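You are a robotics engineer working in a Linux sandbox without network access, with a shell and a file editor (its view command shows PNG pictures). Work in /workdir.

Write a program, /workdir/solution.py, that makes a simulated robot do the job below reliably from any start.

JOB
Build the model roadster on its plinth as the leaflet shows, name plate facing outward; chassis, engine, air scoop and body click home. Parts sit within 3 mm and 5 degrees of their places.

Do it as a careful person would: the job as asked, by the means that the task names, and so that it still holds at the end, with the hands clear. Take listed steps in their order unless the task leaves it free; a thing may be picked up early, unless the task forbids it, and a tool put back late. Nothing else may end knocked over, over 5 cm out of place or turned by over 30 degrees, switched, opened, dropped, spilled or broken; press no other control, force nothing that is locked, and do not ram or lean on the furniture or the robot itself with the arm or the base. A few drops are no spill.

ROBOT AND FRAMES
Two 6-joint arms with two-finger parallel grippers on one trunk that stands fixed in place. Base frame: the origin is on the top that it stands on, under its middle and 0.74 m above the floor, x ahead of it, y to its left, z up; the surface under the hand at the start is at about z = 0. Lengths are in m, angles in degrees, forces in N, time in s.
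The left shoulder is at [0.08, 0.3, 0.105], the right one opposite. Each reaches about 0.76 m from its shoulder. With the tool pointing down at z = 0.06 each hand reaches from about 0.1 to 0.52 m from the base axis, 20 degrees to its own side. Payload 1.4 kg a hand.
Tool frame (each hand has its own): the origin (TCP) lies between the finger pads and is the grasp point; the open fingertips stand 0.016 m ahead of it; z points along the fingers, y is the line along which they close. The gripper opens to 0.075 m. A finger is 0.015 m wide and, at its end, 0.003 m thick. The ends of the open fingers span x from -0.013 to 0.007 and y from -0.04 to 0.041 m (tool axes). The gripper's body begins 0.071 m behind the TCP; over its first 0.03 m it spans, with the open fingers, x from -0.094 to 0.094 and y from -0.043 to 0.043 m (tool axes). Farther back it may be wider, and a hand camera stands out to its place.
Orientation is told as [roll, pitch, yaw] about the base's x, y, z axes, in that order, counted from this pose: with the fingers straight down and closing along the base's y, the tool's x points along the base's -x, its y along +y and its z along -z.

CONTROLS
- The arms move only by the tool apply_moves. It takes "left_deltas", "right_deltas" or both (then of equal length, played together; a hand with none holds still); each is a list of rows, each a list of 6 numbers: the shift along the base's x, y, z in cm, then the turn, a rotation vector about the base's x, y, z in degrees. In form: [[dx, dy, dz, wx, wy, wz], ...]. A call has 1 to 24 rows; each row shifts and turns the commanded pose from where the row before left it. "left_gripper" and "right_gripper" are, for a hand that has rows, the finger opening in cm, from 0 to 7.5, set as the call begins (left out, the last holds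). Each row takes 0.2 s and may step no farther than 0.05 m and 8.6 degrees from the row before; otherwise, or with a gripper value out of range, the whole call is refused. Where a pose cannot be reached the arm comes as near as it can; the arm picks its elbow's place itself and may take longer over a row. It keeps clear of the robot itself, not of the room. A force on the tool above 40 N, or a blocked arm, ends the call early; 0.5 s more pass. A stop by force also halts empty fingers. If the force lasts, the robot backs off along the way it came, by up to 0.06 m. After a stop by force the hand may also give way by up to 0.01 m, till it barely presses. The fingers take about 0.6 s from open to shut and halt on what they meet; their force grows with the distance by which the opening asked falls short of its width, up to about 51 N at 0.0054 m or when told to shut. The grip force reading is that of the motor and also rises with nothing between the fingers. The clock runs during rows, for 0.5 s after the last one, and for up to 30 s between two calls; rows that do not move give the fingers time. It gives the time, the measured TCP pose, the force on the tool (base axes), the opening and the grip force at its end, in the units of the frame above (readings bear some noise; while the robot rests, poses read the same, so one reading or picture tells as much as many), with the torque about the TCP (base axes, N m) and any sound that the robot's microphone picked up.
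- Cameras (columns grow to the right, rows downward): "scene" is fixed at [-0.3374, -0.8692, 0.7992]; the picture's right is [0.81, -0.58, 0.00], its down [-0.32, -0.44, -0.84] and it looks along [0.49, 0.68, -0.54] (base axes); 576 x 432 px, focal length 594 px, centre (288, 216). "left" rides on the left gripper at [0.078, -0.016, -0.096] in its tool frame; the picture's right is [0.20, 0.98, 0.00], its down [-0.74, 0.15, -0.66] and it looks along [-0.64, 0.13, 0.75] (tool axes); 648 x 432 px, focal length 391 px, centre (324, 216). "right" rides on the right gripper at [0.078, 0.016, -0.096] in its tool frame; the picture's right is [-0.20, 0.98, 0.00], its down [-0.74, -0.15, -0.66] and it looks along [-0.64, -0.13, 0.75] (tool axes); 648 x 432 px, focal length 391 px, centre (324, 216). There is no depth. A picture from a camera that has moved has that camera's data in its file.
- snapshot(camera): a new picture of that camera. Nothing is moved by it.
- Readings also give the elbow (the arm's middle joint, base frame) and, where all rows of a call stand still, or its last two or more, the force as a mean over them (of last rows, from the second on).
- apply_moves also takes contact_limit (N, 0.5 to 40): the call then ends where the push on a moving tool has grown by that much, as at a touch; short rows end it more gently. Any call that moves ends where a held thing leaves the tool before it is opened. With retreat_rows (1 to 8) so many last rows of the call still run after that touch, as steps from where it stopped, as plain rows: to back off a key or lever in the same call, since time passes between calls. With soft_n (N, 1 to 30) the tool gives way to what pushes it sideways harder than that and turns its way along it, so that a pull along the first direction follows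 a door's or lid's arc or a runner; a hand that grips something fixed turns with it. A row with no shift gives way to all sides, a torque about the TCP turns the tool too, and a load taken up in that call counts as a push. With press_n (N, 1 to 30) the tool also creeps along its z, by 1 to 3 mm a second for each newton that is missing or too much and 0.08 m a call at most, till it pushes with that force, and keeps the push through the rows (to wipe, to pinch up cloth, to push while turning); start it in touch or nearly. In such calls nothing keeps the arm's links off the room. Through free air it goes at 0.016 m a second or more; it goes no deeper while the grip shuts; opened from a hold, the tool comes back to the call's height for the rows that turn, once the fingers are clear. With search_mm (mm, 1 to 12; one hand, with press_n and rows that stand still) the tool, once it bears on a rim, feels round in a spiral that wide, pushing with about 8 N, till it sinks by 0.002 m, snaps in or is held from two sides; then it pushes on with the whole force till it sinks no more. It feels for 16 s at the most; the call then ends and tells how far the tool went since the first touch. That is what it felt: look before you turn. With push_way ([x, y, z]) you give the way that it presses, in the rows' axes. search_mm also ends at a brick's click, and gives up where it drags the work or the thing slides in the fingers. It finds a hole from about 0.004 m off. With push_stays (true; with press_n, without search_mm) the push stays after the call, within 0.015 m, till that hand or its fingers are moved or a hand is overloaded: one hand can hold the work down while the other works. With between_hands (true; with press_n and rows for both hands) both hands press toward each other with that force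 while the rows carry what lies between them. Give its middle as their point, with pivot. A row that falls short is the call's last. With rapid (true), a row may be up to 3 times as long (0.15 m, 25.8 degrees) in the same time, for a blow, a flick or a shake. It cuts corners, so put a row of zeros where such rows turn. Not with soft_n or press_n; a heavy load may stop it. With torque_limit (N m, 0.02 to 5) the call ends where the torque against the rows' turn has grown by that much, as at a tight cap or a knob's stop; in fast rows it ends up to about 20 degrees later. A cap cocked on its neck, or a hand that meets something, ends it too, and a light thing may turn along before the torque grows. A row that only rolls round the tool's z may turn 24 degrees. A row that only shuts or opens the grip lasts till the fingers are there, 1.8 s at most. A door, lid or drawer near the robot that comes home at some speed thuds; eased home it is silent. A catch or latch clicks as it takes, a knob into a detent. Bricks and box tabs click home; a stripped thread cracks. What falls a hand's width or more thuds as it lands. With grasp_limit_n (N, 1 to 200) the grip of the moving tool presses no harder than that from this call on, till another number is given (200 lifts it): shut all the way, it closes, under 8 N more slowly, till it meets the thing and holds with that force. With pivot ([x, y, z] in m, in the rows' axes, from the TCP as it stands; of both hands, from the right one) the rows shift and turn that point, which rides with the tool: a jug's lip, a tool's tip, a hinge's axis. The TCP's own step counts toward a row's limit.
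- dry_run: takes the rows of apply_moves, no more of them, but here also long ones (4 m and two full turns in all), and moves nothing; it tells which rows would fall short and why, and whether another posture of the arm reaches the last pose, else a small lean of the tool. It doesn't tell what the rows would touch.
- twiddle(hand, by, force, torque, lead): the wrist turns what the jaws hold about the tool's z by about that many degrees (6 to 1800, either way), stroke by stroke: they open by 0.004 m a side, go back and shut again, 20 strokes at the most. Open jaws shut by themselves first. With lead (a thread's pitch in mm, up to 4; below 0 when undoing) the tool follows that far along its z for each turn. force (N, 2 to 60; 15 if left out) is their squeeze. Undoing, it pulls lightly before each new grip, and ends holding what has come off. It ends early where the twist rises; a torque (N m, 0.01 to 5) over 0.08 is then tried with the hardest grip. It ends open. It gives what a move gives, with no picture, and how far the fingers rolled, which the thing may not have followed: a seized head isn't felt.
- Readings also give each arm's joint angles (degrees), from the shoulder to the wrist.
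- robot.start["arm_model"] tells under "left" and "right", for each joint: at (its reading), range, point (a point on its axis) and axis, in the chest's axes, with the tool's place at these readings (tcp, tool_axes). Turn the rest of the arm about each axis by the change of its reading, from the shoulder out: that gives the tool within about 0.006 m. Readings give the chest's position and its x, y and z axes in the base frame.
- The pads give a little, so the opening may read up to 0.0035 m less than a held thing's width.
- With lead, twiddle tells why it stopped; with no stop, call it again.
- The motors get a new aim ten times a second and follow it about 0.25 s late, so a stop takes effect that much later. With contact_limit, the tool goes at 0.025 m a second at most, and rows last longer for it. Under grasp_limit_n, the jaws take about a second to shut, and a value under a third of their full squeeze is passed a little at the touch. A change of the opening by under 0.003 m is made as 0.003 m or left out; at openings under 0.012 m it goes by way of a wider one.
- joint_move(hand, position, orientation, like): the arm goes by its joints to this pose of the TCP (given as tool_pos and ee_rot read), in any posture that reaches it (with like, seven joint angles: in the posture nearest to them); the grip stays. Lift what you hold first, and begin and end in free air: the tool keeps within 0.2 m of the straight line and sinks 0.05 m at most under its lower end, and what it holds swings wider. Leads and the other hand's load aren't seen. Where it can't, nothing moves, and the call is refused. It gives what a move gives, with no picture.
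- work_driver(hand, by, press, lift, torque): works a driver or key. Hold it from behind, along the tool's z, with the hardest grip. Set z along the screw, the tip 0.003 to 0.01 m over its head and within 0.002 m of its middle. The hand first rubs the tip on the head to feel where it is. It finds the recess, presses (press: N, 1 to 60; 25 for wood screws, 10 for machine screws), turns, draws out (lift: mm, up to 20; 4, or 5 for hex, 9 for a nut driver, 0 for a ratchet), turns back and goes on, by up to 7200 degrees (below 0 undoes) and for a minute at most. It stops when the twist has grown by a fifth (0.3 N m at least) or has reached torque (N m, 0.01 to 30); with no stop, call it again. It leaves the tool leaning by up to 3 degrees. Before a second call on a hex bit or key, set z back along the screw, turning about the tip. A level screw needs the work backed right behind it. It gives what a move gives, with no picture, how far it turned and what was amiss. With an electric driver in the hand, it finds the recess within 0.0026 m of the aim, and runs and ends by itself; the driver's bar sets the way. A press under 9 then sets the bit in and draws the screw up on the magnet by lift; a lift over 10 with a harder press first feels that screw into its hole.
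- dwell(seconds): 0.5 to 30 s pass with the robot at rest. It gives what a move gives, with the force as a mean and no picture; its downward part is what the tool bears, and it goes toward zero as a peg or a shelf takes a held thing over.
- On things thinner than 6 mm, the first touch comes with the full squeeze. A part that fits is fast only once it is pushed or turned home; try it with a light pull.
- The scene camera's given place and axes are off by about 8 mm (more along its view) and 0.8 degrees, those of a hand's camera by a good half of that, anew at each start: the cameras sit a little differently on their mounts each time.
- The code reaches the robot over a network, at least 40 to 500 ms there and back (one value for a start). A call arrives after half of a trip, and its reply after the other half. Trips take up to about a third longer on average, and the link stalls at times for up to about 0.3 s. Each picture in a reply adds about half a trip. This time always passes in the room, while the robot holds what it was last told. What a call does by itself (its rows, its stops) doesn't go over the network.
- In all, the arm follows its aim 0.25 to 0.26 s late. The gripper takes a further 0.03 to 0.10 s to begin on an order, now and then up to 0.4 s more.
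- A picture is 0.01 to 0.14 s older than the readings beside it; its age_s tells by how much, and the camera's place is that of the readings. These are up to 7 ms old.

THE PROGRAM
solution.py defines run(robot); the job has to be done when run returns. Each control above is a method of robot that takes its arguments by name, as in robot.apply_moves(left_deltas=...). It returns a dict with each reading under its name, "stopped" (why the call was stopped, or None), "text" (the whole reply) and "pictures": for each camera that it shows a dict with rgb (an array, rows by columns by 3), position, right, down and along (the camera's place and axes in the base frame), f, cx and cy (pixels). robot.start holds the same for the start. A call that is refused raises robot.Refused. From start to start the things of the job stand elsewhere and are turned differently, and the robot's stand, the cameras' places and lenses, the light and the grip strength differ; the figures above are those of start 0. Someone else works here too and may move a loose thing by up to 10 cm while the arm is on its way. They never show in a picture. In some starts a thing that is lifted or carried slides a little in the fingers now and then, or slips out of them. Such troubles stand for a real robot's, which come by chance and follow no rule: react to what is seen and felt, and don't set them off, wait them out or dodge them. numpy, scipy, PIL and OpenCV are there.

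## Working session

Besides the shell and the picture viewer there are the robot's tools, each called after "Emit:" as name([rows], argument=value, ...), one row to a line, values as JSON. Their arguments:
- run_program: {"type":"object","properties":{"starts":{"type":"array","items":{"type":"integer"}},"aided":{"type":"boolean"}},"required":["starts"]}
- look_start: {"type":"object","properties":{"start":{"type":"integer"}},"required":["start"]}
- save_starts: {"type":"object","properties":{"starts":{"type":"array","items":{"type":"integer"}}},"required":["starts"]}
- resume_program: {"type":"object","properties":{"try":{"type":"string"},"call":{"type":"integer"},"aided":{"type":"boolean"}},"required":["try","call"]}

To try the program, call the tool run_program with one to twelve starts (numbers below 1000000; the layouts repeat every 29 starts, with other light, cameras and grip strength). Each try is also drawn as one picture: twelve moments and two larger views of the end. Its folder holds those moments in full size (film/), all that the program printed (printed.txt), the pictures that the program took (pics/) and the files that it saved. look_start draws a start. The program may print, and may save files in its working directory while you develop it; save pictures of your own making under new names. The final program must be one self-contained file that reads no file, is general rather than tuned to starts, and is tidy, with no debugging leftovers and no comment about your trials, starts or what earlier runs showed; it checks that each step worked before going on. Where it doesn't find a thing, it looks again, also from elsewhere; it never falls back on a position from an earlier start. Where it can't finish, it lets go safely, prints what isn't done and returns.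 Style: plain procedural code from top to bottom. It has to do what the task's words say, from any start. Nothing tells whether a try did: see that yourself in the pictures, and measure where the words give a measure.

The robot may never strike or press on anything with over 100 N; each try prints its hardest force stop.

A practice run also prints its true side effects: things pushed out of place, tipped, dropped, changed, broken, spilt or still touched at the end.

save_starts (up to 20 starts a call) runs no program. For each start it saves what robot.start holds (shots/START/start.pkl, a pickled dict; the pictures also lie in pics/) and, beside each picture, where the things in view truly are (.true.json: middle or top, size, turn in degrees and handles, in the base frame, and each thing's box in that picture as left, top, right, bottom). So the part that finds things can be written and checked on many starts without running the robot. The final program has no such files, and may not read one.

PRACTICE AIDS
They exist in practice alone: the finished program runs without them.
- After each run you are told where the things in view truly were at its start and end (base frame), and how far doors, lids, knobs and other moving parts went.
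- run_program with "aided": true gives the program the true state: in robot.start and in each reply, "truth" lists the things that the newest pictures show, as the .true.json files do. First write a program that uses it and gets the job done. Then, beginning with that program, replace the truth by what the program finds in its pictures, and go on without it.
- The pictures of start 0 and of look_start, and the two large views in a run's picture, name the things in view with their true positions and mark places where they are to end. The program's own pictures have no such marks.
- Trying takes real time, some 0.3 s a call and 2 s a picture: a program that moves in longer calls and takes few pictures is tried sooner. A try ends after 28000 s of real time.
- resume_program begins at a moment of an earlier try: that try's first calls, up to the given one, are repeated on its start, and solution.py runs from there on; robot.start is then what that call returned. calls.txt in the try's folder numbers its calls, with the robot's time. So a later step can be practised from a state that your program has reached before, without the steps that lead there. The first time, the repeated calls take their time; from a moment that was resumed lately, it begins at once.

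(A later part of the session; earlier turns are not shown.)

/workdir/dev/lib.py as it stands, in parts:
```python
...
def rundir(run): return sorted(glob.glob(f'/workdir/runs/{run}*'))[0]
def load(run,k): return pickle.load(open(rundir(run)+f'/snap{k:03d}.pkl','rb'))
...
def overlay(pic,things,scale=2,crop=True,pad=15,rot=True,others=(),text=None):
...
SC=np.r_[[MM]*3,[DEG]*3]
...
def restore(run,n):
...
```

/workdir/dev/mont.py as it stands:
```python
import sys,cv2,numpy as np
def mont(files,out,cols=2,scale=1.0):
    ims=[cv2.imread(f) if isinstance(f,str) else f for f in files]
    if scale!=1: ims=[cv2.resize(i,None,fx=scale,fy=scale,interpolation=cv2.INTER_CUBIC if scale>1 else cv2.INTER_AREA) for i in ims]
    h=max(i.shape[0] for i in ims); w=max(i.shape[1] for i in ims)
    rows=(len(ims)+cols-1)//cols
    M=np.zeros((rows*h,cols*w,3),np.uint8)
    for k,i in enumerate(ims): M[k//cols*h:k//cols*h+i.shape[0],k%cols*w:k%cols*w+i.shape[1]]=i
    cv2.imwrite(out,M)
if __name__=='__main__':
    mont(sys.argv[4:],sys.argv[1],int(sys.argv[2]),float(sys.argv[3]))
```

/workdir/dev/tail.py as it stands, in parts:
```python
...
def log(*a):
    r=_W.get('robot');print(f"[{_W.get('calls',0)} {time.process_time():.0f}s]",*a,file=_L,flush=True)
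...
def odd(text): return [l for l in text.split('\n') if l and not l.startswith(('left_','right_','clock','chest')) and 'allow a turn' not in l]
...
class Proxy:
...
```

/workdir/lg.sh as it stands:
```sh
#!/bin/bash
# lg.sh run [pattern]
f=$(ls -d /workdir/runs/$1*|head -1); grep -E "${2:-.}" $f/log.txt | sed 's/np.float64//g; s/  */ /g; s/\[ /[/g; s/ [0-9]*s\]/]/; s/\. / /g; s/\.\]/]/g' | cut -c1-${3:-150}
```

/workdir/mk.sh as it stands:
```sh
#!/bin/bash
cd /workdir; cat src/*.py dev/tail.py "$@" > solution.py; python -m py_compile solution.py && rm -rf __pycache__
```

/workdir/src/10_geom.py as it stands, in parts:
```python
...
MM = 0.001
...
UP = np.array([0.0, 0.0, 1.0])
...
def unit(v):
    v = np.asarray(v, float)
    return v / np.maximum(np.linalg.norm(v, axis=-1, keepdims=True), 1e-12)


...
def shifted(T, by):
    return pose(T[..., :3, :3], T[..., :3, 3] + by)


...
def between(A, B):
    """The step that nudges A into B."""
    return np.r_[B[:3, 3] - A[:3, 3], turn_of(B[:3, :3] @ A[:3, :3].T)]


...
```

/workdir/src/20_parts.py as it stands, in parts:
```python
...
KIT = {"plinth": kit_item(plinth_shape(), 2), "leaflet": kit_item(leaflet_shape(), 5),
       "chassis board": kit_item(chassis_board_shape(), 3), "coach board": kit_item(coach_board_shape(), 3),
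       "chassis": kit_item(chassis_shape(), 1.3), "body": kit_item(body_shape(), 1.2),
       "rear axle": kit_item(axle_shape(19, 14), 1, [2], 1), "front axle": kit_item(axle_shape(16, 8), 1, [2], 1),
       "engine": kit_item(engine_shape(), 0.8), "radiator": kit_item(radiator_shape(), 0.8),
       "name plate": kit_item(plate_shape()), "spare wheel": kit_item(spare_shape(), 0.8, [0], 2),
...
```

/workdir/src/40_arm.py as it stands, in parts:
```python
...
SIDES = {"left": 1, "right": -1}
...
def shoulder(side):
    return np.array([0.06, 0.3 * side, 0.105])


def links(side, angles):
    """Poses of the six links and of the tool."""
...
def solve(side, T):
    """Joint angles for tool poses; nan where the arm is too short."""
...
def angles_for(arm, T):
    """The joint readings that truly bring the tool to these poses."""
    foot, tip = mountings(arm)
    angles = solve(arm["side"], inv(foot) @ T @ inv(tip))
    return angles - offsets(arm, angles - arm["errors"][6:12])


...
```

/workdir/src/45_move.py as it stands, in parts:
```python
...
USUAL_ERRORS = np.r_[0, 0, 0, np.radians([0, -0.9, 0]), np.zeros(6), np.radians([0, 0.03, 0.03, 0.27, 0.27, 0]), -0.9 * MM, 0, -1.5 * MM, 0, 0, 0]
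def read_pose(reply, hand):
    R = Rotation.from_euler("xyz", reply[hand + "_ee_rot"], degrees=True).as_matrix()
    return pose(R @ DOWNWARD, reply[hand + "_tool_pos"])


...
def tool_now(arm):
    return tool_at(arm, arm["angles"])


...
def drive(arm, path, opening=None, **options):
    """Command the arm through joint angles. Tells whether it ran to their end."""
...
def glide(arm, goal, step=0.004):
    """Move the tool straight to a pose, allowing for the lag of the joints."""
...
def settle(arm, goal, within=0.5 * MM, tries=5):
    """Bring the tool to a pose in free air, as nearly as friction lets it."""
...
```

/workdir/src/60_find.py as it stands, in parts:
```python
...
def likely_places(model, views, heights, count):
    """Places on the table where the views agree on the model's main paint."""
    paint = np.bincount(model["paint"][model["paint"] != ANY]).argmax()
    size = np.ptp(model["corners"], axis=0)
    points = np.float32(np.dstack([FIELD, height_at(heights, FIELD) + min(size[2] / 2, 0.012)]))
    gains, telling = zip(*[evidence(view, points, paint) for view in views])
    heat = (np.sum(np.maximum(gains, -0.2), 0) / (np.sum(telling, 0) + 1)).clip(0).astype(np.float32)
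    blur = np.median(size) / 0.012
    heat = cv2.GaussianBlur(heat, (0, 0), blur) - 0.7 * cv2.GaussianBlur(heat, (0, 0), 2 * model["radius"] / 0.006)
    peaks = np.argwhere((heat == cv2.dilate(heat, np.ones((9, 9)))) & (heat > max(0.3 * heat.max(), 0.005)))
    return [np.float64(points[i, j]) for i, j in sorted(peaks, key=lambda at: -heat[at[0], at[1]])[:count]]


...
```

```bash
cd /workdir/dev && cat > f1.py <<'E'
from lib import *
np.set_printoptions(precision=2)
for run in ('020_start0','020_start6'):
    rec=pickle.load(open(rundir(run)+'/rec.pkl','rb'))
    for b in range(4):
        R=rec[b*45:(b+1)*45];print(run,R[0][:2],'creep',np.abs(np.degrees([r[8]-r[7] for r in R])).max(0))
        e=np.degrees([r[5]-r[7] for r in R]);m=np.degrees([r[7]-r[6] for r in R]);n=np.array([r[3] for r in R])
        for j in range(6):
            s=''
            for lo,hi in((.04,.2),(.2,.6),(.6,9)):
                for sg in(1,-1):
                    k=(m[:,j]*sg>lo)&(m[:,j]*sg<=hi);s+=f' {e[k,j].mean():6.2f}±{e[k,j].std():.2f}({k.sum():2d})' if k.any() else ' '*16
                s+=' |'
            k=np.abs(m[:,j])<.04
            print('  J',j+1,s,'stuck',k.sum(),(e[k,j].min().round(2),e[k,j].max().round(2)) if k.any() else '')
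E
python f1.py | sed 's/np.float64//g' | head -42
```

```text
020_start0 ('left', (0.36, 0.02, 0.11)) creep [0.05 0.14 0.18 0.13 0.11 0.05]
  J 1    0.04±0.05( 7)  -0.11±0.11( 7) |   0.15±0.14( 9)  -0.22±0.06( 7) |   0.16±0.06( 5)  -0.12±0.04( 7) | stuck 3 ((0.07), (0.31))
  J 2   -0.20±0.28( 3)  -0.45±0.50( 5) |   0.13±0.17( 5)  -0.29±0.30( 4) |   0.28±0.25(11)  -0.44±0.24(15) | stuck 2 ((-0.17), (0.13))
  J 3    0.92±0.00( 1)   0.27±0.24( 3) |   0.01±0.41( 4)  -0.24±0.17( 2) |   0.15±0.38(21)  -0.17±0.36(12) | stuck 0 
  J 4    0.04±0.05( 2)                 |  -0.00±0.28( 4)  -0.18±0.26( 4) |   0.07±0.29(14)  -0.12±0.25(20) | stuck 1 ((0.26), (0.26))
  J 5   -0.01±0.17( 7)  -0.11±0.19(10) |   0.16±0.16( 6)  -0.05±0.16( 8) |   0.11±0.15( 3)  -0.29±0.07( 2) | stuck 9 ((-0.28), (0.34))
  J 6    0.09±0.18(11)  -0.07±0.27( 2) |   0.06±0.19( 8)  -0.23±0.13( 9) |   0.14±0.03( 5)  -0.45±0.09( 4) | stuck 6 ((-0.26), (0.27))
020_start0 ('left', (0.4, 0.22, 0.12)) creep [0.05 0.27 0.51 0.26 0.09 0.45]
  J 1    0.09±0.09( 8)   0.04±0.14( 8) |   0.32±0.18( 5)   0.08±0.12( 5) |   0.26±0.11( 9)   0.04±0.10( 8) | stuck 2 ((0.04), (0.34))
  J 2    0.13±0.22( 5)  -0.46±0.18( 3) |   0.11±0.26( 7)  -0.30±0.12( 6) |   0.31±0.10(11)  -0.46±0.14( 9) | stuck 4 ((-0.6), (0.43))
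  J 3    0.09±0.00( 1)  -0.10±0.02( 2) |   0.07±0.00( 1)  -0.00±0.41( 4) |   0.26±0.21(16)  -0.18±0.20(20) | stuck 1 ((-0.43), (-0.43))
  J 4    0.10±0.29( 4)   0.24±0.06( 2) |   0.03±0.05( 4)  -0.28±0.14( 5) |   0.08±0.13(15)  -0.21±0.17(13) | stuck 2 ((-0.09), (0.03))
  J 5   -0.05±0.15(11)  -0.10±0.18(10) |   0.09±0.15( 6)  -0.16±0.10( 6) |                                 | stuck 12 ((-0.28), (0.42))
  J 6    0.04±0.19( 7)  -0.16±0.15( 7) |  -0.00±0.14( 3)  -0.29±0.05( 5) |   0.12±0.17( 9)  -0.40±0.18( 8) | stuck 6 ((-0.36), (0.11))
020_start0 ('right', (0.36, -0.02, 0.11)) creep [0.17 0.13 0.16 0.12 0.21 0.1 ]
  J 1    0.01±0.07( 2)  -0.09±0.17( 8) |   0.13±0.10(11)  -0.11±0.08( 5) |   0.09±0.13( 5)  -0.16±0.09( 9) | stuck 5 ((-0.01), (0.2))
  J 2    0.02±0.28( 6)  -0.12±0.20( 3) |  -0.05±0.33( 6)  -0.35±0.16(10) |   0.49±0.22( 9)  -0.56±0.22(10) | stuck 1 ((-0.28), (-0.28))
  J 3    0.12±0.32( 4)                 |   0.12±0.00( 1)  -0.10±0.46( 4) |   0.25±0.35(16)  -0.20±0.51(18) | stuck 2 ((-0.13), (-0.13))
  J 4   -0.20±0.12( 4)  -0.05±0.14( 4) |  -0.21±0.15( 2)  -0.34±0.09( 2) |   0.25±0.33(20)  -0.23±0.32(12) | stuck 1 ((-0.04), (-0.04))
  J 5    0.02±0.17( 7)  -0.12±0.20( 8) |   0.11±0.17( 9)  -0.06±0.16( 9) |   0.31±0.00( 1)  -0.18±0.04( 2) | stuck 9 ((-0.53), (0.31))
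  J 6    0.15±0.28( 5)  -0.18±0.06( 5) |   0.17±0.14(10)  -0.19±0.19( 8) |   0.14±0.09( 7)  -0.21±0.12( 8) | stuck 2 ((0.11), (0.23))
020_start0 ('right', (0.4, -0.22, 0.12)) creep [0.1  0.07 0.12 0.12 0.14 0.09]
  J 1    0.16±0.13( 5)   0.06±0.09( 7) |   0.14±0.11( 5)  -0.01±0.09( 7) |   0.22±0.12(11)   0.01±0.11( 9) | stuck 1 ((0.01), (0.01))
  J 2    0.38±0.27( 6)   0.01±0.24( 5) |   0.29±0.03( 5)  -0.02±0.16( 4) |   0.36±0.21( 9)  -0.28±0.19(11) | stuck 5 ((-0.11), (0.2))
  J 3    0.19±0.00( 1)  -0.27±0.28( 6) |  -0.18±0.37( 6)  -0.25±0.00( 1) |   0.00±0.26(14)  -0.42±0.30(16) | stuck 1 ((-0.14), (-0.14))
  J 4    0.31±0.05( 2)   0.17±0.11( 3) |   0.28±0.08( 5)   0.05±0.31( 4) |   0.38±0.23(16)  -0.07±0.25(15) | stuck 0 
  J 5    0.10±0.18( 7)  -0.15±0.14(13) |   0.15±0.19( 7)  -0.25±0.06( 6) |   0.19±0.14( 2)  -0.14±0.03( 2) | stuck 8 ((-0.23), (0.28))
  J 6   -0.01±0.12( 5)  -0.21±0.05( 2) |   0.01±0.15( 7)  -0.19±0.19( 7) |   0.17±0.17(10)  -0.30±0.15( 9) | stuck 5 ((-0.26), (0.25))
020_start6 ('left', (0.36, 0.02, 0.11)) creep [0.16 0.03 0.09 0.08 0.11 0.1 ]
  J 1   -0.01±0.12( 6)  -0.03±0.12( 5) |   0.07±0.17(10)  -0.17±0.07(10) |   0.14±0.05( 6)  -0.13±0.03( 6) | stuck 2 ((0.03), (0.15))
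  J 2   -0.16±0.01( 2)  -0.29±0.06( 2) |   0.32±0.24( 8)  -0.47±0.34( 5) |   0.46±0.33(11)  -0.43±0.24(16) | stuck 1 ((-0.4), (-0.4))
  J 3                   -0.39±0.00( 1) |   0.19±0.35( 3)  -0.04±0.63( 3) |  -0.05±0.39(21)  -0.44±0.44(15) | stuck 1 ((0.28), (0.28))
  J 4    0.19±0.02( 2)   0.06±0.26( 3) |   0.00±0.05( 4)  -0.08±0.33( 4) |   0.41±0.33(14)  -0.09±0.28(18) | stuck 0 
  J 5   -0.04±0.14(10)  -0.19±0.15( 7) |   0.01±0.25( 7)  -0.16±0.15(11) |  -0.00±0.07( 3)  -0.10±0.02( 2) | stuck 5 ((-0.47), (0.25))
  J 6   -0.04±0.04( 2)  -0.16±0.17( 4) |   0.14±0.20(15)  -0.02±0.16( 7) |   0.06±0.08( 5)  -0.18±0.14( 7) | stuck 5 ((-0.07), (0.23))
020_start6 ('left', (0.4, 0.22, 0.12)) creep [0.05 0.08 0.1  0.1  0.06 0.05]
  J 1    0.10±0.10( 4)   0.06±0.08( 6) |   0.20±0.25( 7)  -0.03±0.11( 9) |   0.23±0.12( 8)  -0.10±0.13( 7) | stuck 4 ((0.06), (0.23))
  J 2    0.08±0.24( 8)  -0.21±0.20( 3) |   0.27±0.09( 6)  -0.35±0.16( 5) |   0.32±0.17(10)  -0.47±0.18(10) | stuck 3 ((-0.34), (0.0))
  J 3    0.13±0.00( 1)   0.11±0.10( 3) |   0.19±0.15( 3)  -0.23±0.04( 3) |   0.28±0.21(14)  -0.16±0.31(19) | stuck 2 ((-0.75), (-0.18))
  J 4   -0.16±0.08( 3)  -0.16±0.12( 2) |   0.14±0.26( 9)  -0.20±0.27( 6) |   0.19±0.24(12)  -0.39±0.20(11) | stuck 2 ((0.06), (0.54))
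  J 5    0.01±0.24( 8)  -0.07±0.13( 7) |   0.07±0.17(10)  -0.20±0.15( 7) |  -0.15±0.00( 1)  -0.12±0.25( 2) | stuck 10 ((-0.38), (0.36))
  J 6    0.07±0.17( 9)  -0.04±0.14( 5) |   0.19±0.11( 6)  -0.12±0.15(10) |   0.22±0.15( 7)  -0.15±0.18( 7) | stuck 1 ((0.37), (0.37))
```

```bash
cd /workdir/dev && cat > f2.py <<'E'
from lib import *
np.set_printoptions(precision=2)
rec=pickle.load(open(rundir('020_start6')+'/rec.pkl','rb'))
for r in rec[45:85]:
    print(r[2],r[3],'cmd',np.degrees(r[5]-r[4]),'err',np.degrees(r[5]-r[7]),'creep' if (r[8]!=r[7]).any() else '',np.degrees(r[8]-r[7]) if (r[8]!=r[7]).any() else '', (between(links(1,r[7])[6],links(1,r[5])[6])/SC).round(1))
E
python f2.py | sed 's/  */ /g'
```

```text
0 1 cmd [-0.17 0.3 -0.66 0.51 0.37 0.02] err [ 0.06 0. -0.75 0.54 0.36 0.06] creep [ 0. 0.02 -0.05 0.03 -0. -0. ] [ 1.1 1.2 3.2 0.3 -0.3 0.2]
1 3 cmd [ 0.82 -0.22 0.69 -0.69 -0.42 -0.3 ] err [ 0.31 -0.22 0.14 -0.25 -0.1 -0.16] [ 0.7 1.6 0.7 -0.1 -0.3 0.1]
2 2 cmd [-0.49 -1.37 0.08 1.75 -0.27 0.32] err [ 0.1 -0.37 0.13 0.27 -0.34 -0.03] [-1.8 -0. 1.7 -0.3 0.1 0. ]
3 5 cmd [ 0.07 0.72 4.86 -5.5 -0. -0.5 ] err [ 0.08 0.19 0.5 -0.63 -0.04 -0.25] [ 0.5 0.4 -3.3 0. 0.1 -0.2]
4 2 cmd [-0.26 0.36 -5.05 3.56 0.46 0.31] err [-0.01 0.35 -0.85 0.65 0.12 -0.02] [ 0.8 0.1 1.7 0.1 0.1 -0. ]
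5 1 cmd [-0.4 0.23 0.97 -0.7 0.01 0.06] err [-0.08 0.24 0.22 -0.16 0.13 0.19] [-0.1 -0.2 -2.3 0.2 0.2 0.1]
6 3 cmd [ 0.79 -0.33 0.19 0.79 0.01 -0.28] err [ 0.23 -0. -0. 0.38 0.17 0.15] [-1.1 2. 0.1 0.2 0.3 0.4]
7 2 cmd [-2.38 -1.04 0.77 0.09 0.35 2.51] err [-0.28 -0.5 0.35 0.08 0.46 0.49] [-1.8 -0.2 1.3 0.4 -0.2 0.3]
8 5 cmd [ 2.04 0.84 -1.02 -0.55 -0.57 -2.63] err [ 0.19 0.21 -0.17 -0.28 -0.14 -0.14] [ 2.1 0.4 -0.5 -0.2 -0.2 0. ]
9 2 cmd [-0.44 0.37 -0. 0.17 0.43 1.75] err [-0.03 0.37 -0.02 -0.04 0.3 0.3 ] creep [-0. -0.02 0.03 -0.01 0. 0. ] [ 0.5 0.4 -2.1 0.3 0.2 0.3]
10 1 cmd [ 0.1 0.98 -3.04 1.82 -0.13 -0.64] err [ 0.15 0.1 -0.01 -0.08 -0.11 -0.12] [ 0.5 0.6 -0.5 -0.1 0. 0. ]
11 3 cmd [-3.5 -0.32 -0.64 1.75 -0.09 3.01] err [-0.16 -0.15 0.12 0.01 0.01 0.16] [-0.8 -0.9 0.3 -0. -0. 0. ]
12 2 cmd [ 4.03 -0.45 3.14 -2.92 -0.18 -3.82] err [ 0.13 -0.36 0.13 -0.18 -0.08 0.05] [ 0.3 0.4 1.5 -0.2 -0.4 0.2]
13 5 cmd [-0.05 0.03 -0.98 0.66 -0.22 0.22] err [ 0.11 -0.34 0.08 -0.05 -0.23 0.06] [-0.2 0. 1.6 -0.3 -0.3 0.1]
14 2 cmd [-0.18 1.98 -0.9 -1.28 0.52 0.04] err [-0.01 0.33 -0.26 -0.32 0.13 0.06] [ 2.5 -0.2 -0.9 0.1 -0.3 0.1]
15 1 cmd [ 1.43 -3.05 4.65 -2.41 -0.35 -1.76] err [ 0.34 -0.66 0.45 -0.48 -0.18 -0.11] [ 0.4 1.5 1.8 -0.3 -0.6 0.2]
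16 3 cmd [-1.28 1.43 -3.42 2.96 -0.3 1.65] err [-0.1 0.31 -0.22 0.04 -0.14 0.3 ] [ 0.6 -1.4 -0.9 -0.1 0.1 0.2]
17 2 cmd [-0.09 -1.21 1.17 -0.16 0.72 0.48] err [ 0.02 -0.21 -0.13 0.17 -0.15 0.27] [-0.3 -0.5 1.8 -0.2 -0.1 0.3]
18 5 cmd [-0. 1.36 -0.9 -0.12 -0.45 -0.55] err [ 0.16 0.18 -0.09 -0.23 -0.15 -0.15] creep [ 0.05 0. 0.02 -0.02 0.01 0.05] [ 1.4 0.3 -0.7 -0.2 -0.1 -0. ]
19 2 cmd [ 0.79 1.51 -6.47 4.65 0.21 -1.32] err [ 0.1 0.7 -0.71 0.54 0.12 -0.36] [ 0.8 1. -1. 0.3 0.5 -0.2]
20 1 cmd [-0.79 -2.19 6.59 -4.45 0.1 1.25] err [-0.15 -0.77 0.24 -0.18 0.15 0.36] [-0.4 -0.6 3.3 -0. -0.7 0.2]
21 3 cmd [ 0.36 -0.9 1.15 -0.58 -0.29 -0.25] err [ 0.23 -0.51 0.29 -0.38 0.04 0.02] [ 0.6 1.4 1.6 -0.1 -0.6 0.3]
22 2 cmd [-0.08 2.66 -2.47 0.76 0.45 0.37] err [ 0.06 0.22 -0.06 -0. 0.14 0.37] [ 0.6 0.4 -1. 0.1 0.1 0.4]
23 5 cmd [ 1.17 -0.79 -1.42 1.44 -0.19 -1.01] err [ 0.24 -0.47 -0.08 0.07 -0.04 -0.14] [ 0.1 1.4 3.1 -0.1 -0.5 0.1]
24 2 cmd [-1.25 -0.64 3.07 -1.86 -0.04 0.71] err [-0.21 -0.24 0.1 -0.19 0.01 0.24] [ 0.1 -1.5 0.9 -0.1 -0.3 0. ]
25 1 cmd [ 0.1 -0.19 -0.83 0.65 -0.26 0.34] err [-0.34 -0.21 -0.26 0.09 -0.07 0.05] [ 0.1 -2.4 2.3 -0.1 -0.4 -0.3]
26 3 cmd [-0.14 1.41 -1.61 0.55 0.09 -0.5 ] err [ 0.1 0.29 -0.19 0.15 -0.11 -0.22] [ 0.2 0.4 -0.8 -0. 0.3 -0.1]
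27 2 cmd [-0.29 -3.93 8.34 -4.69 -0.09 0.77] err [-0.05 -0.34 0.31 -0.45 -0.18 0.38] creep [-0.05 0.04 -0.01 -0.04 -0.01 -0.05] [ 0.5 -1.2 0.5 -0.3 -0.5 0.3]
28 5 cmd [ 0.04 1.73 -4.71 2.52 0.36 -0.62] err [-0.01 0.36 -0.34 0.23 0.03 -0.25] [ 0.4 0.1 -0.6 0.1 0.3 -0.3]
29 2 cmd [ 0.04 1.14 -1.55 0.98 -0.37 0.38] err [ 0.11 0.52 -0.75 0.73 -0.28 0.03] [ 0.1 -0.2 0.3 -0.2 0.5 0.1]
30 1 cmd [ 0.72 -0.87 1.58 -1.03 0.01 -0.36] err [ 0.32 -0.14 0.08 -0.06 -0.39 -0.05] [ 0.1 0.8 0.5 -0.4 -0. 0.2]
31 3 cmd [ 1.12 2.03 -3.61 1.89 -0.17 -1.58] err [ 0.37 0.33 -0.27 0.16 -0.33 -0.17] [ 0.7 1.3 -0.7 -0.3 0.3 0.2]
32 2 cmd [-1.66 -1.49 2.15 -0.78 0.35 2.28] err [ 0.11 -0.51 0.26 -0.17 -0.25 -0.01] [-0.5 0. 1.9 -0.3 -0.4 0.1]
33 5 cmd [ 0.27 1.02 -1.6 0.49 -0.76 -0.71] err [ 0.27 0.11 -0.07 0.08 -0.37 -0.17] [ 0.1 0.7 -0.3 -0.3 0.2 0.1]
34 2 cmd [-0.08 -2.23 5.11 -2.81 0.57 -0.37] err [ 0.22 -0.44 0.11 -0.18 0. -0.12] [ 0.5 1.3 2. -0.1 -0.5 0.1]
35 1 cmd [ 1.32 2.34 -1.48 -0.85 -0.49 -0.91] err [ 0.1 0.16 0.25 -0.67 0.12 0.12] [ 2. 0.5 -2.1 0.1 -0.3 0.2]
36 3 cmd [-1.73 -1.26 -2.05 3.57 0.57 1.8 ] err [-0.12 -0.57 -0.17 0.3 0.35 0.2 ] creep [ 0.04 0.08 -0.1 0.1 -0.06 -0.03] [-0.6 0.3 3.9 0.2 -0.5 0.1]
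37 2 cmd [ 0.46 1.18 -2.09 1.1 0.29 -0.4 ] err [ 0.09 0.4 -0.23 0.29 0.25 0.09] [ 0.1 1.2 -1.4 0.3 0.4 0.2]
38 5 cmd [-0.26 -2.3 3.42 -1.44 0.25 0.18] err [ 0.08 -0.69 0.48 -0.45 0.16 0.17] [-0. 0.8 1.7 0. -0.7 0.3]
39 2 cmd [ 2.02 1.24 -2.01 0.57 -0.84 -2.23] err [ 0.42 0.22 0.18 -0.05 -0.43 -0.42] [-0.3 1.6 -2. -0.3 0.4 -0. ]
```

```bash
cd /workdir && cat runs/018_start6/log.txt | cut -c1-200 | head -30; cat > dev/x_search2.py <<'E'

def run(robot):
    hand,depth,dz=('left',7,7.8)
    robot=Proxy(robot);tool=read_pose(robot.start,hand);q=solve(SIDES[hand],tool)
    arm={"robot":robot,"hand":hand,"side":SIDES[hand],"angles":q,"aim":q,"bias":np.zeros(6),"errors":USUAL_ERRORS,"opening":robot.start[hand+"_opening"],"load":1,"barred":[],"snaps":0}
    H=tool_now(arm);goal=shifted(H,-dz*MM*UP)
    rel=lambda:(between(goal,tool_now(arm))/SC).round(1)
    for k in range(14):
        a=k*2.4;off=np.array([np.cos(a),np.sin(a),0])*2.2*MM
        settle(arm,shifted(goal,off+(depth+2)*MM*UP),.5*MM,3);glide(arm,shifted(goal,off+(depth-2)*MM*UP),.002);r0=rel()
        if r0[2]<depth-2.5: log('direct',r0)
        else:
            t0=robot.r.apply_moves(**{hand+'_deltas':[[0]*6]})['clock']
            P,S=[(3,4),(6,4),(3,7)][k%3]
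            r=robot.r.apply_moves(**{hand+'_deltas':[[0]*6]*2},press_n=P,search_mm=S,push_way=[0,0,-1]);extra=str(odd(r['text']))[:250]+str(r[hand+'_wrist_force'])
            arm['angles']=solve(arm['side'],read_pose(r,hand));r1=rel()
            log(P,S,r0,'->',r1,round(r['clock']-t0,1),extra,r['stopped'])
            arm['snaps']+='snap' in r['text']
            before=arm['angles'];arm['aim']=arm['angles'];arm['bias']=np.zeros(6);drive(arm,[angles_for(arm,shifted(tool_now(arm),.016*UP))]);log('   up',rel());arm['bias']=arm['aim']-arm['angles']
        glide(arm,shifted(tool_now(arm),.006*UP))
        if arm['snaps']: break
E
./mk.sh dev/x_search2.py
```

```text
[10 2s] spiral [ 2.3 -0.4  6. ] -> [3.5 2.9 6.3] 6 [ 1.5 -2.8  4.6][ 3.8 -6.1  5.4][3.5 2.9 6.3]
[40 2s] taps [1.7 0.1 5.7] -> [4.3 2.5 5.8] 25 [-0.1  0.3][-0.  -0.3][-0.  1.][-0.3 -1.5][1.  0.3]
[49 2s] spiral [-1.4  0.2  6.2] -> [ 2.5 -2.1  4. ] 4 [ 2.1 -2.   5. ][ 2.5 -2.1  4. ]
[79 2s] taps [-0.6  1.   6.3] -> [2.  4.8 5.9] 25 [0.6 0.4][1.3 0.3][1.6 1.2][0.7 0.4][1.9 1.1]
[88 2s] spiral [ 1.7 -1.9  5.4] -> [ 3.1 -1.9  0.1] 4 [ 2.6 -2.9  4.8][ 3.1 -1.9  0.1]
[118 3s] taps [ 1.2 -3.3  6. ] -> [4.9 1.7 5.5] 25 [1.5 1.6][2.1 1.2][2.4 1.6][1.4 1.1][1.9 1.7]
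[127 3s] spiral [2.1 2.  5.9] -> [ 3.7 -1.5  2.6] 4 [5.5 6.8 6.1][ 3.7 -1.5  2.6]
[157 3s] taps [3.4 0.3 7.1] -> [7.8 6.6 6. ] 25 [1.5 1.8][2.9 1. ][3.  2.2][3.7 1.2][3.9 2.1]
[168 3s] spiral [-0.   0.1  6. ] -> [7.1 4.7 6. ] 6 [ 4.2 -0.8  5.4][ 7.6 -1.3  5.6][7.1 4.7 6. ]
[198 3s] taps [-0.3  0.3  6.8] -> [4.8 4.6 6.1] 25 [2.6 1.3][3.5 1.7][4.3 3. ][3.6 0.1][5.5 2.2]
[209 4s] spiral [ 4.5 -0.8  6.6] -> [11.   1.8  5.8] 6 [10.9  2.6  5.6][12.  -2.7  5.5][11.   1.8  5.8]
[239 4s] taps [ 5.  -1.7  7.1] -> [10.   5.1  6.2] 25 [4.5 2.2][5.8 1.7][5.2 3. ][5.5 1.3][4.7 2.9]
[250 4s] spiral [4.5 1.9 8.6] -> [14.   9.5  6.2] 6 [13.8  8.9  6. ][15.1  5.2  6.2][14.   9.5  6.2]
[280 4s] taps [4.2 3.3 6.9] -> [8.7 9.1 5.7] 25 [5.9 3.1][7.4 3.8][6.  3.2][6.1 3.2][7.6 4.6]
[291 4s] spiral [ 3.3 -0.6  7. ] -> [13.6  7.   6. ] 6 [11.4  2.3  5.9][12.2 -0.2  6.2][13.6  7.   6. ]
[321 5s] taps [ 5.3 -1.2  8. ] -> [8.8 4.3 5.9] 25 [5.8 4. ][7.1 3.3][7.2 4.2][6.7 4. ][7.9 3.9]
[332 5s] spiral [10.   2.3  8.8] -> [24.2  9.4  7.7] 6 [25.  11.1  7.1][28.1  7.9  7.3][24.2  9.4  7.7]
[362 5s] taps [9.  1.8 7.5] -> [13.1  6.3  5.7] 25 [6.8 4.5][8.7 3.3][8.8 4.6][8.7 4.4][9.6 3.8]
```

Emit:
resume_program(try="017_start6", call=269)

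```text
start 6: the program ran to its end; ended at 512 s after 24 calls; force stops 0; side effects: engine is still touched; picture: runs/021_start6/film.png
truly, at the start (base frame, m): model plinth middle [0.371, 0.062, 0.019], turned 16.0 degrees; thin-tyred axle middle [0.387, 0.407, 0.022], turned -1.0 degrees; fat-tyred axle middle [0.384, 0.283, 0.025], turned -1.0 degrees; model radiator middle [0.391, 0.199, 0.015], turned -85.0 degrees; bucket seat middle [0.415, -0.079, 0.022], turned 98.0 degrees; bucket seat middle [0.409, -0.19, 0.022], turned 25.0 degrees; spare wheel middle [0.387, -0.26, 0.015], turned -85.0 degrees; model windscreen middle [0.45, -0.134, 0.02], turned -175.0 degrees; name plate middle [0.459, -0.239, 0.019], turned -85.0 degrees; model chassis middle [0.28, 0.288, 0.019], turned 118.0 degrees; model engine middle [0.489, 0.399, 0.017], turned -173.0 degrees; air scoop middle [0.486, 0.244, 0.014], turned 137.0 degrees; roadster body middle [0.289, -0.141, 0.023], turned -143.0 degrees; chassis parts board middle [0.38, 0.343, 0.005], turned -91.0 degrees; coach parts board middle [0.377, -0.195, 0.008], turned -85.0 degrees; roadster leaflet middle [0.613, 0.047, 0.133], turned -90.0 degrees
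truly, at the end (base frame, m): model plinth middle [0.373, 0.067, 0.025], turned 16.0 degrees; thin-tyred axle middle [0.434, 0.093, 0.036], turned 15.0 degrees; fat-tyred axle middle [0.316, 0.057, 0.039], turned -164.0 degrees; model radiator middle [0.391, 0.199, 0.015], turned -85.0 degrees; bucket seat middle [0.415, -0.079, 0.022], turned 98.0 degrees; bucket seat middle [0.409, -0.19, 0.022], turned 25.0 degrees; spare wheel middle [0.387, -0.26, 0.015], turned -85.0 degrees; model windscreen middle [0.45, -0.134, 0.02], turned -175.0 degrees; name plate middle [0.459, -0.239, 0.019], turned -85.0 degrees; model chassis middle [0.375, 0.075, 0.047], turned 16.0 degrees; model engine middle [0.421, 0.087, 0.059], turned 17.0 degrees; air scoop middle [0.485, 0.243, 0.014], turned 137.0 degrees; roadster body middle [0.289, -0.141, 0.023], turned -143.0 degrees; roadster leaflet middle [0.613, 0.047, 0.133], turned -90.0 degrees; chassis parts board middle [0.379, 0.343, 0.005], turned -91.0 degrees; orange t-shirt middle [0.115, -0.666, 0.026], its own corners (two of the hem, then the upper outer ends) [[0.026, -0.619, 0.002], [0.143, -0.737, 0.002], [0.162, -0.715, 0.016], [0.093, -0.592, 0.001]], the middle of its top edge [0.223, -0.73, 0.008], 20% lying open
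```

```bash
cd /workdir && ./lg.sh 021 . 420
```

```text
[4] 3 4 [2.3 -0.9 6.2 -0.3 -0.5 -0.1] -> [2 -1.7 5.4 -1.6 -3 0.1] 17.1 ['the left tool went since the first touch: [0.0004, -0.0004, 0.0002]'][3.3, -1.0, 4.8] None
[5] up [-7.6 3.9 9.7 -0.2 -0.6 0 ]
[10] 6 4 [-0.5 0.8 6.4 -0.1 0.1 0.1] -> [-1.8 -0.7 4.8 -1.2 -2.7 -0.9] 17.2 ['the left tool went since the first touch: [0.0002, -0.0006, 0.0]'][-2.3, 1.4, 6.7] None
[11] up [-6.3 0.7 6.1 -0.3 -1 -0.4]
[16] 3 7 [0.6 -1.6 6.3 -0 0.1 -0 ] -> [2.6 -2.2 -0.7 -1.3 -0 -0.3] 10.2 ['the left tool went since the first touch: [0.0023, -0.0003, -0.007]', 'heard: snap', 'stopped in row 2 (left hand): it sank and bears again, or is held from two sides; the commanded pose is now the measured one'][-1.1, 0.9, -4.0] stopped in row 2 (left hand): it sank and bears again, or is held from two sides; the commanded pose is now the meas
[17] up [2.2 1.6 2.9 0.1 0.5 -0.2]
```

```bash
cd /workdir/dev && cat > h1.py <<'E'
from lib import *
import re
np.set_printoptions(precision=1)
rows={}
for d in sorted(sum([glob.glob(f'/workdir/runs/{r}*') for r in sys.argv[1:]],[])):
    last=None;n=None
    for l in open(d+'/log.txt'):
        m=re.search(r'refit plinth #(\d+)',l)
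        if m and last is None: n=int(m.group(1))
        if ' load #' in l: last=None
        m=re.search(r'down 1 0 \[(.*?)\]',l)
        if m: last=np.array(m.group(1).split(),float)
        m=re.search(r'DONE (.*)',l)
        if m:
            p=pickle.load(open(d+f'/o/{n:03d}.pkl','rb'));T=p['T'];c=p['pics'][0]['pose']
            eye=c[:3,3]-(T[:3,3]);fw=unit(c[:3,2]*(1,1,0));rt=np.cross(fw,UP);sh=shoulder(SIDES[p['pics'][0]['hand']]);rad=unit((T[:3,3]-sh)*(1,1,0))
            rows.setdefault(m.group(1),[]).append(np.r_[last[:3]@T[:3,:3],last[:3]@fw,last[:3]@rt,last[:3]@rad,last[:3]@np.cross(UP,rad)]);last=None
for k,v in rows.items():
    v=np.array(v);print(k.ljust(11),len(v),'car xyz | cam fwd,right | radial,tang: mean',v.mean(0),'sd',v.std(0))
    if k=='engine': print(v)
E
python h1.py 017 016
```

```text
rear axle [ 0.   0.1 -0.  -0.1 -0.2  0. ] 1 car xyz | cam fwd,right | radial,tang: mean [ 0.8 -0.7  0.3 -0.9  0.6 -0.2 -1.1] sd [0. 0. 0. 0. 0. 0. 0.]
front axle [ 0.2 -0.2 -0.3 -0.2 -0.4 -0.2] 1 car xyz | cam fwd,right | radial,tang: mean [ 0.9  0.6 -0.6  0.7  0.9  1.  -0.5] sd [0. 0. 0. 0. 0. 0. 0.]
chassis [-0.1 -0.2 -0.   0.  -0.3 -0.4] 1 car xyz | cam fwd,right | radial,tang: mean [ 2.8 -1.4 -0.1  2.5  1.9  0.3 -3.1] sd [0. 0. 0. 0. 0. 0. 0.]
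engine [-0.6 -0.1  0.9 -1.  -1.3 -0.1] 1 car xyz | cam fwd,right | radial,tang: mean [ 1.1 -0.5  0.4 -0.7  1.   0.1 -1.2] sd [0. 0. 0. 0. 0. 0. 0.]
radiator [ 0.4  0.4 -0.4 -0.5 -0.1 -0.4] 1 car xyz | cam fwd,right | radial,tang: mean [-1.3 -0.9 -1.7  1.2 -1.1  1.2  1.1] sd [0. 0. 0. 0. 0. 0. 0.]
air scoop [-1.2  0.2  1.5  0.  -0.4 -0.4] 1 car xyz | cam fwd,right | radial,tang: mean [ 1.4 -4.7 -0.7 -4.9  0.6 -3.3 -3.7] sd [0. 0. 0. 0. 0. 0. 0.]
seat [ 0.2 -0.1  1.1  0.6  0.8  0.2] 1 car xyz | cam fwd,right | radial,tang: mean [ 0.6 -0.7 -0.4  0.5 -0.8 -0.7  0.6] sd [0. 0. 0. 0. 0. 0. 0.]
seat [-0.8  0.4  1.  -0.2 -1.6  1.7] 1 car xyz | cam fwd,right | radial,tang: mean [ 0.7 -0.3  1.9 -0.5  0.6  0.1 -0.8] sd [0. 0. 0. 0. 0. 0. 0.]
rear axle [-0.1 -0.1 -0.1  0.  -0.1 -0.2] 1 car xyz | cam fwd,right | radial,tang: mean [-0.7  0.2  1.5  0.4 -0.6 -0.3  0.6] sd [0. 0. 0. 0. 0. 0. 0.]
front axle [ 0.1 -0.1 -0.4  0.  -0.3  0.2] 1 car xyz | cam fwd,right | radial,tang: mean [-1.3 -0.2 -1.5  0.  -1.3 -1.1  0.7] sd [0. 0. 0. 0. 0. 0. 0.]
rear axle   6 car xyz | cam fwd,right | radial,tang: mean [-0.2  0.3 -0.4  0.8  0.1  0.2 -0.3] sd [0.9 1.1 0.5 0.6 1.  0.8 1.2]
front axle  6 car xyz | cam fwd,right | radial,tang: mean [-0.1  0.  -1.  -0.1 -0.  -0.2 -0.1] sd [0.7 1.  0.6 0.9 0.9 0.6 1.1]
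chassis     6 car xyz | cam fwd,right | radial,tang: mean [ 0.7  0.2 -0.4  0.5  0.2  0.2 -0.6] sd [0.6 0.7 0.4 0.8 0.7 0.8 0.7]
engine      6 car xyz | cam fwd,right | radial,tang: mean [ 1.9  0.3 -1.   1.6 -0.4  0.9 -0.7] sd [1.6 0.8 0.7 1.7 1.1 1.7 1.7]
[[ 1.2  0.3 -0.6  0.1  1.2  0.9 -0.8]
 [ 4.1  0.4 -1.7  4.1  0.4 -2.3 -3.4]
 [ 2.1  1.9 -0.9  2.3 -1.6  2.8 -0.1]
 [ 3.3  0.1 -2.   3.3  0.5  2.4 -2.2]
 [ 1.8 -0.2 -0.6  0.5 -1.8  1.2  1.3]
 [-0.8 -0.7 -0.  -0.6 -1.   0.3  1.1]]
radiator    6 car xyz | cam fwd,right | radial,tang: mean [ 0.1  0.7 -1.1  1.2  0.1  0.4 -0.1] sd [1.2 1.3 0.6 1.  1.  0.6 1.7]
air scoop   6 car xyz | cam fwd,right | radial,tang: mean [-0.3 -0.3  0.1  0.7 -0.1  0.3 -0.1] sd [0.6 0.9 0.4 0.6 0.7 0.7 0.9]
seat        12 car xyz | cam fwd,right | radial,tang: mean [-0.1 -0.4  0.4 -0.5 -0.6 -0.2  0.8] sd [1.  1.2 0.5 1.1 0.8 0.5 1.2]
body        5 car xyz | cam fwd,right | radial,tang: mean [-0.3 -0.1 -0.6  0.8 -0.1  0.5  0.3] sd [1.  0.1 0.4 0.8 0.2 0.5 0.8]
spare wheel 4 car xyz | cam fwd,right | radial,tang: mean [-1.6  1.6 -0.2  2.2  1.   1.1 -0.6] sd [0.8 0.7 0.9 0.6 0.5 0.8 2. ]
windscreen  4 car xyz | cam fwd,right | radial,tang: mean [-0.9 -0.1  2.   0.3  0.7  0.4 -0.1] sd [0.9 0.4 0.9 0.4 1.  0.7 1. ]
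```

```bash
cd /workdir/dev && python -c "
from mont import mont
import cv2
r='/workdir/runs/017_start6/o/';s='/workdir/runs/017_start9/o/'
mont([cv2.imread(r+'%03d.jpg'%k) for k in (21,22,24)]+[cv2.imread(s+'%03d.jpg'%k) for k in (31,32,11)],'/tmp/a.jpg',3)"; cd ..; sed -n 17,24p runs/017_start9/log.txt | cut -c1-200
```

```text
[79 22s]   check #9 [0.7799999713897705, 0.7799999713897705] [ 0.6 -1.8 -0.3 -0.4  0.1  0.1]
[79 22s] DONE rear axle
[87 23s] inspect front axle #10 [380. 296.  20.] yaw 180 up [-0.26, 0.01, 0.97] [(1.07, 0), (0.83, 4), (0.2, 68)] 2.8
[87 23s] PLAN front axle left final width 6 tilt 0 0 cost 0.1
[91 24s]   refit front axle #11 0.5 [0.5 0.9 0.2 0.6 0.  0.1]
[97 25s] inspect front axle #12 [381. 299.  24.] yaw 0 up [0.0, 0.0, 1.0] [(1.38, 0), (0.63, 6)] 2.7
[97 25s] PLAN front axle left final width 6 tilt 0 0 cost 0.2
[99 25s]   refit front axle #13 0.79 [-1.2 -0.4 -0.3  0.1  0.1 -0.2]
```

View /tmp/a.jpg

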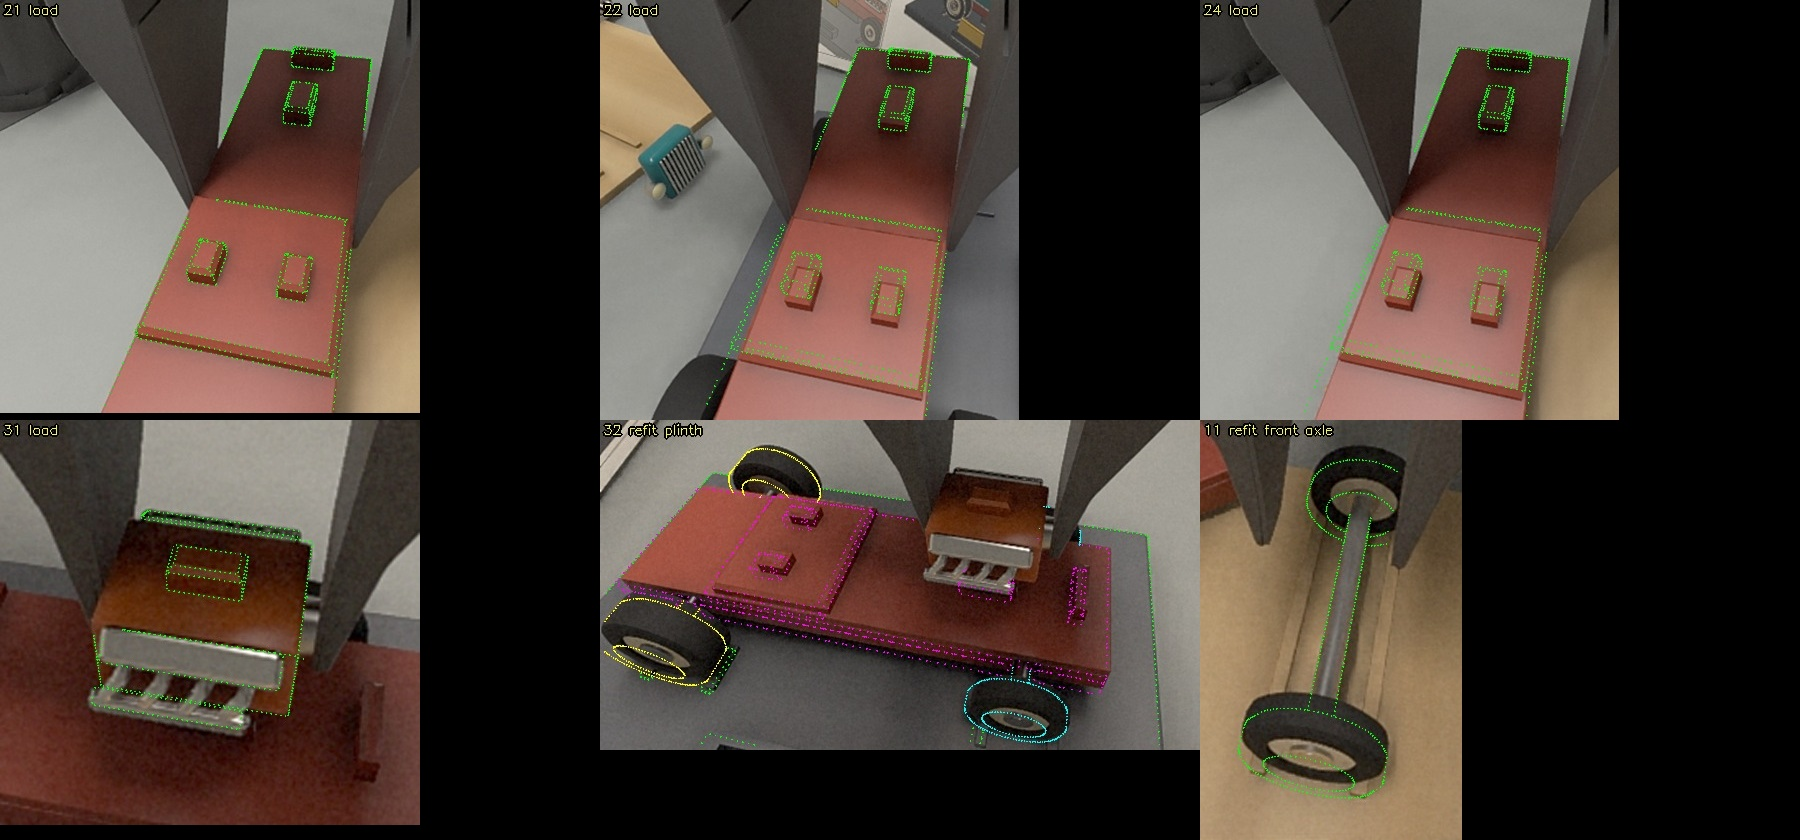

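```bash
cd /workdir/dev && cat > t1.py <<'E'
from lib import *
import re
ims=[]
for run in ('017_start0','017_start11','017_start3','017_start5','017_start6','016_start0'):
    L=open(rundir(run)+'/log.txt').read().split('DONE engine')[0];n=int(re.findall(r'load #(\d+)',L)[-1])
    d,w,pics=restore(run,n);ims.append(overlay(pics[0],[(KIT['engine'],d['T'])],scale=560,pad=18,text=run))
mont(ims,'/tmp/a.jpg',3)
E
python t1.py
```

```text
(no output)
```

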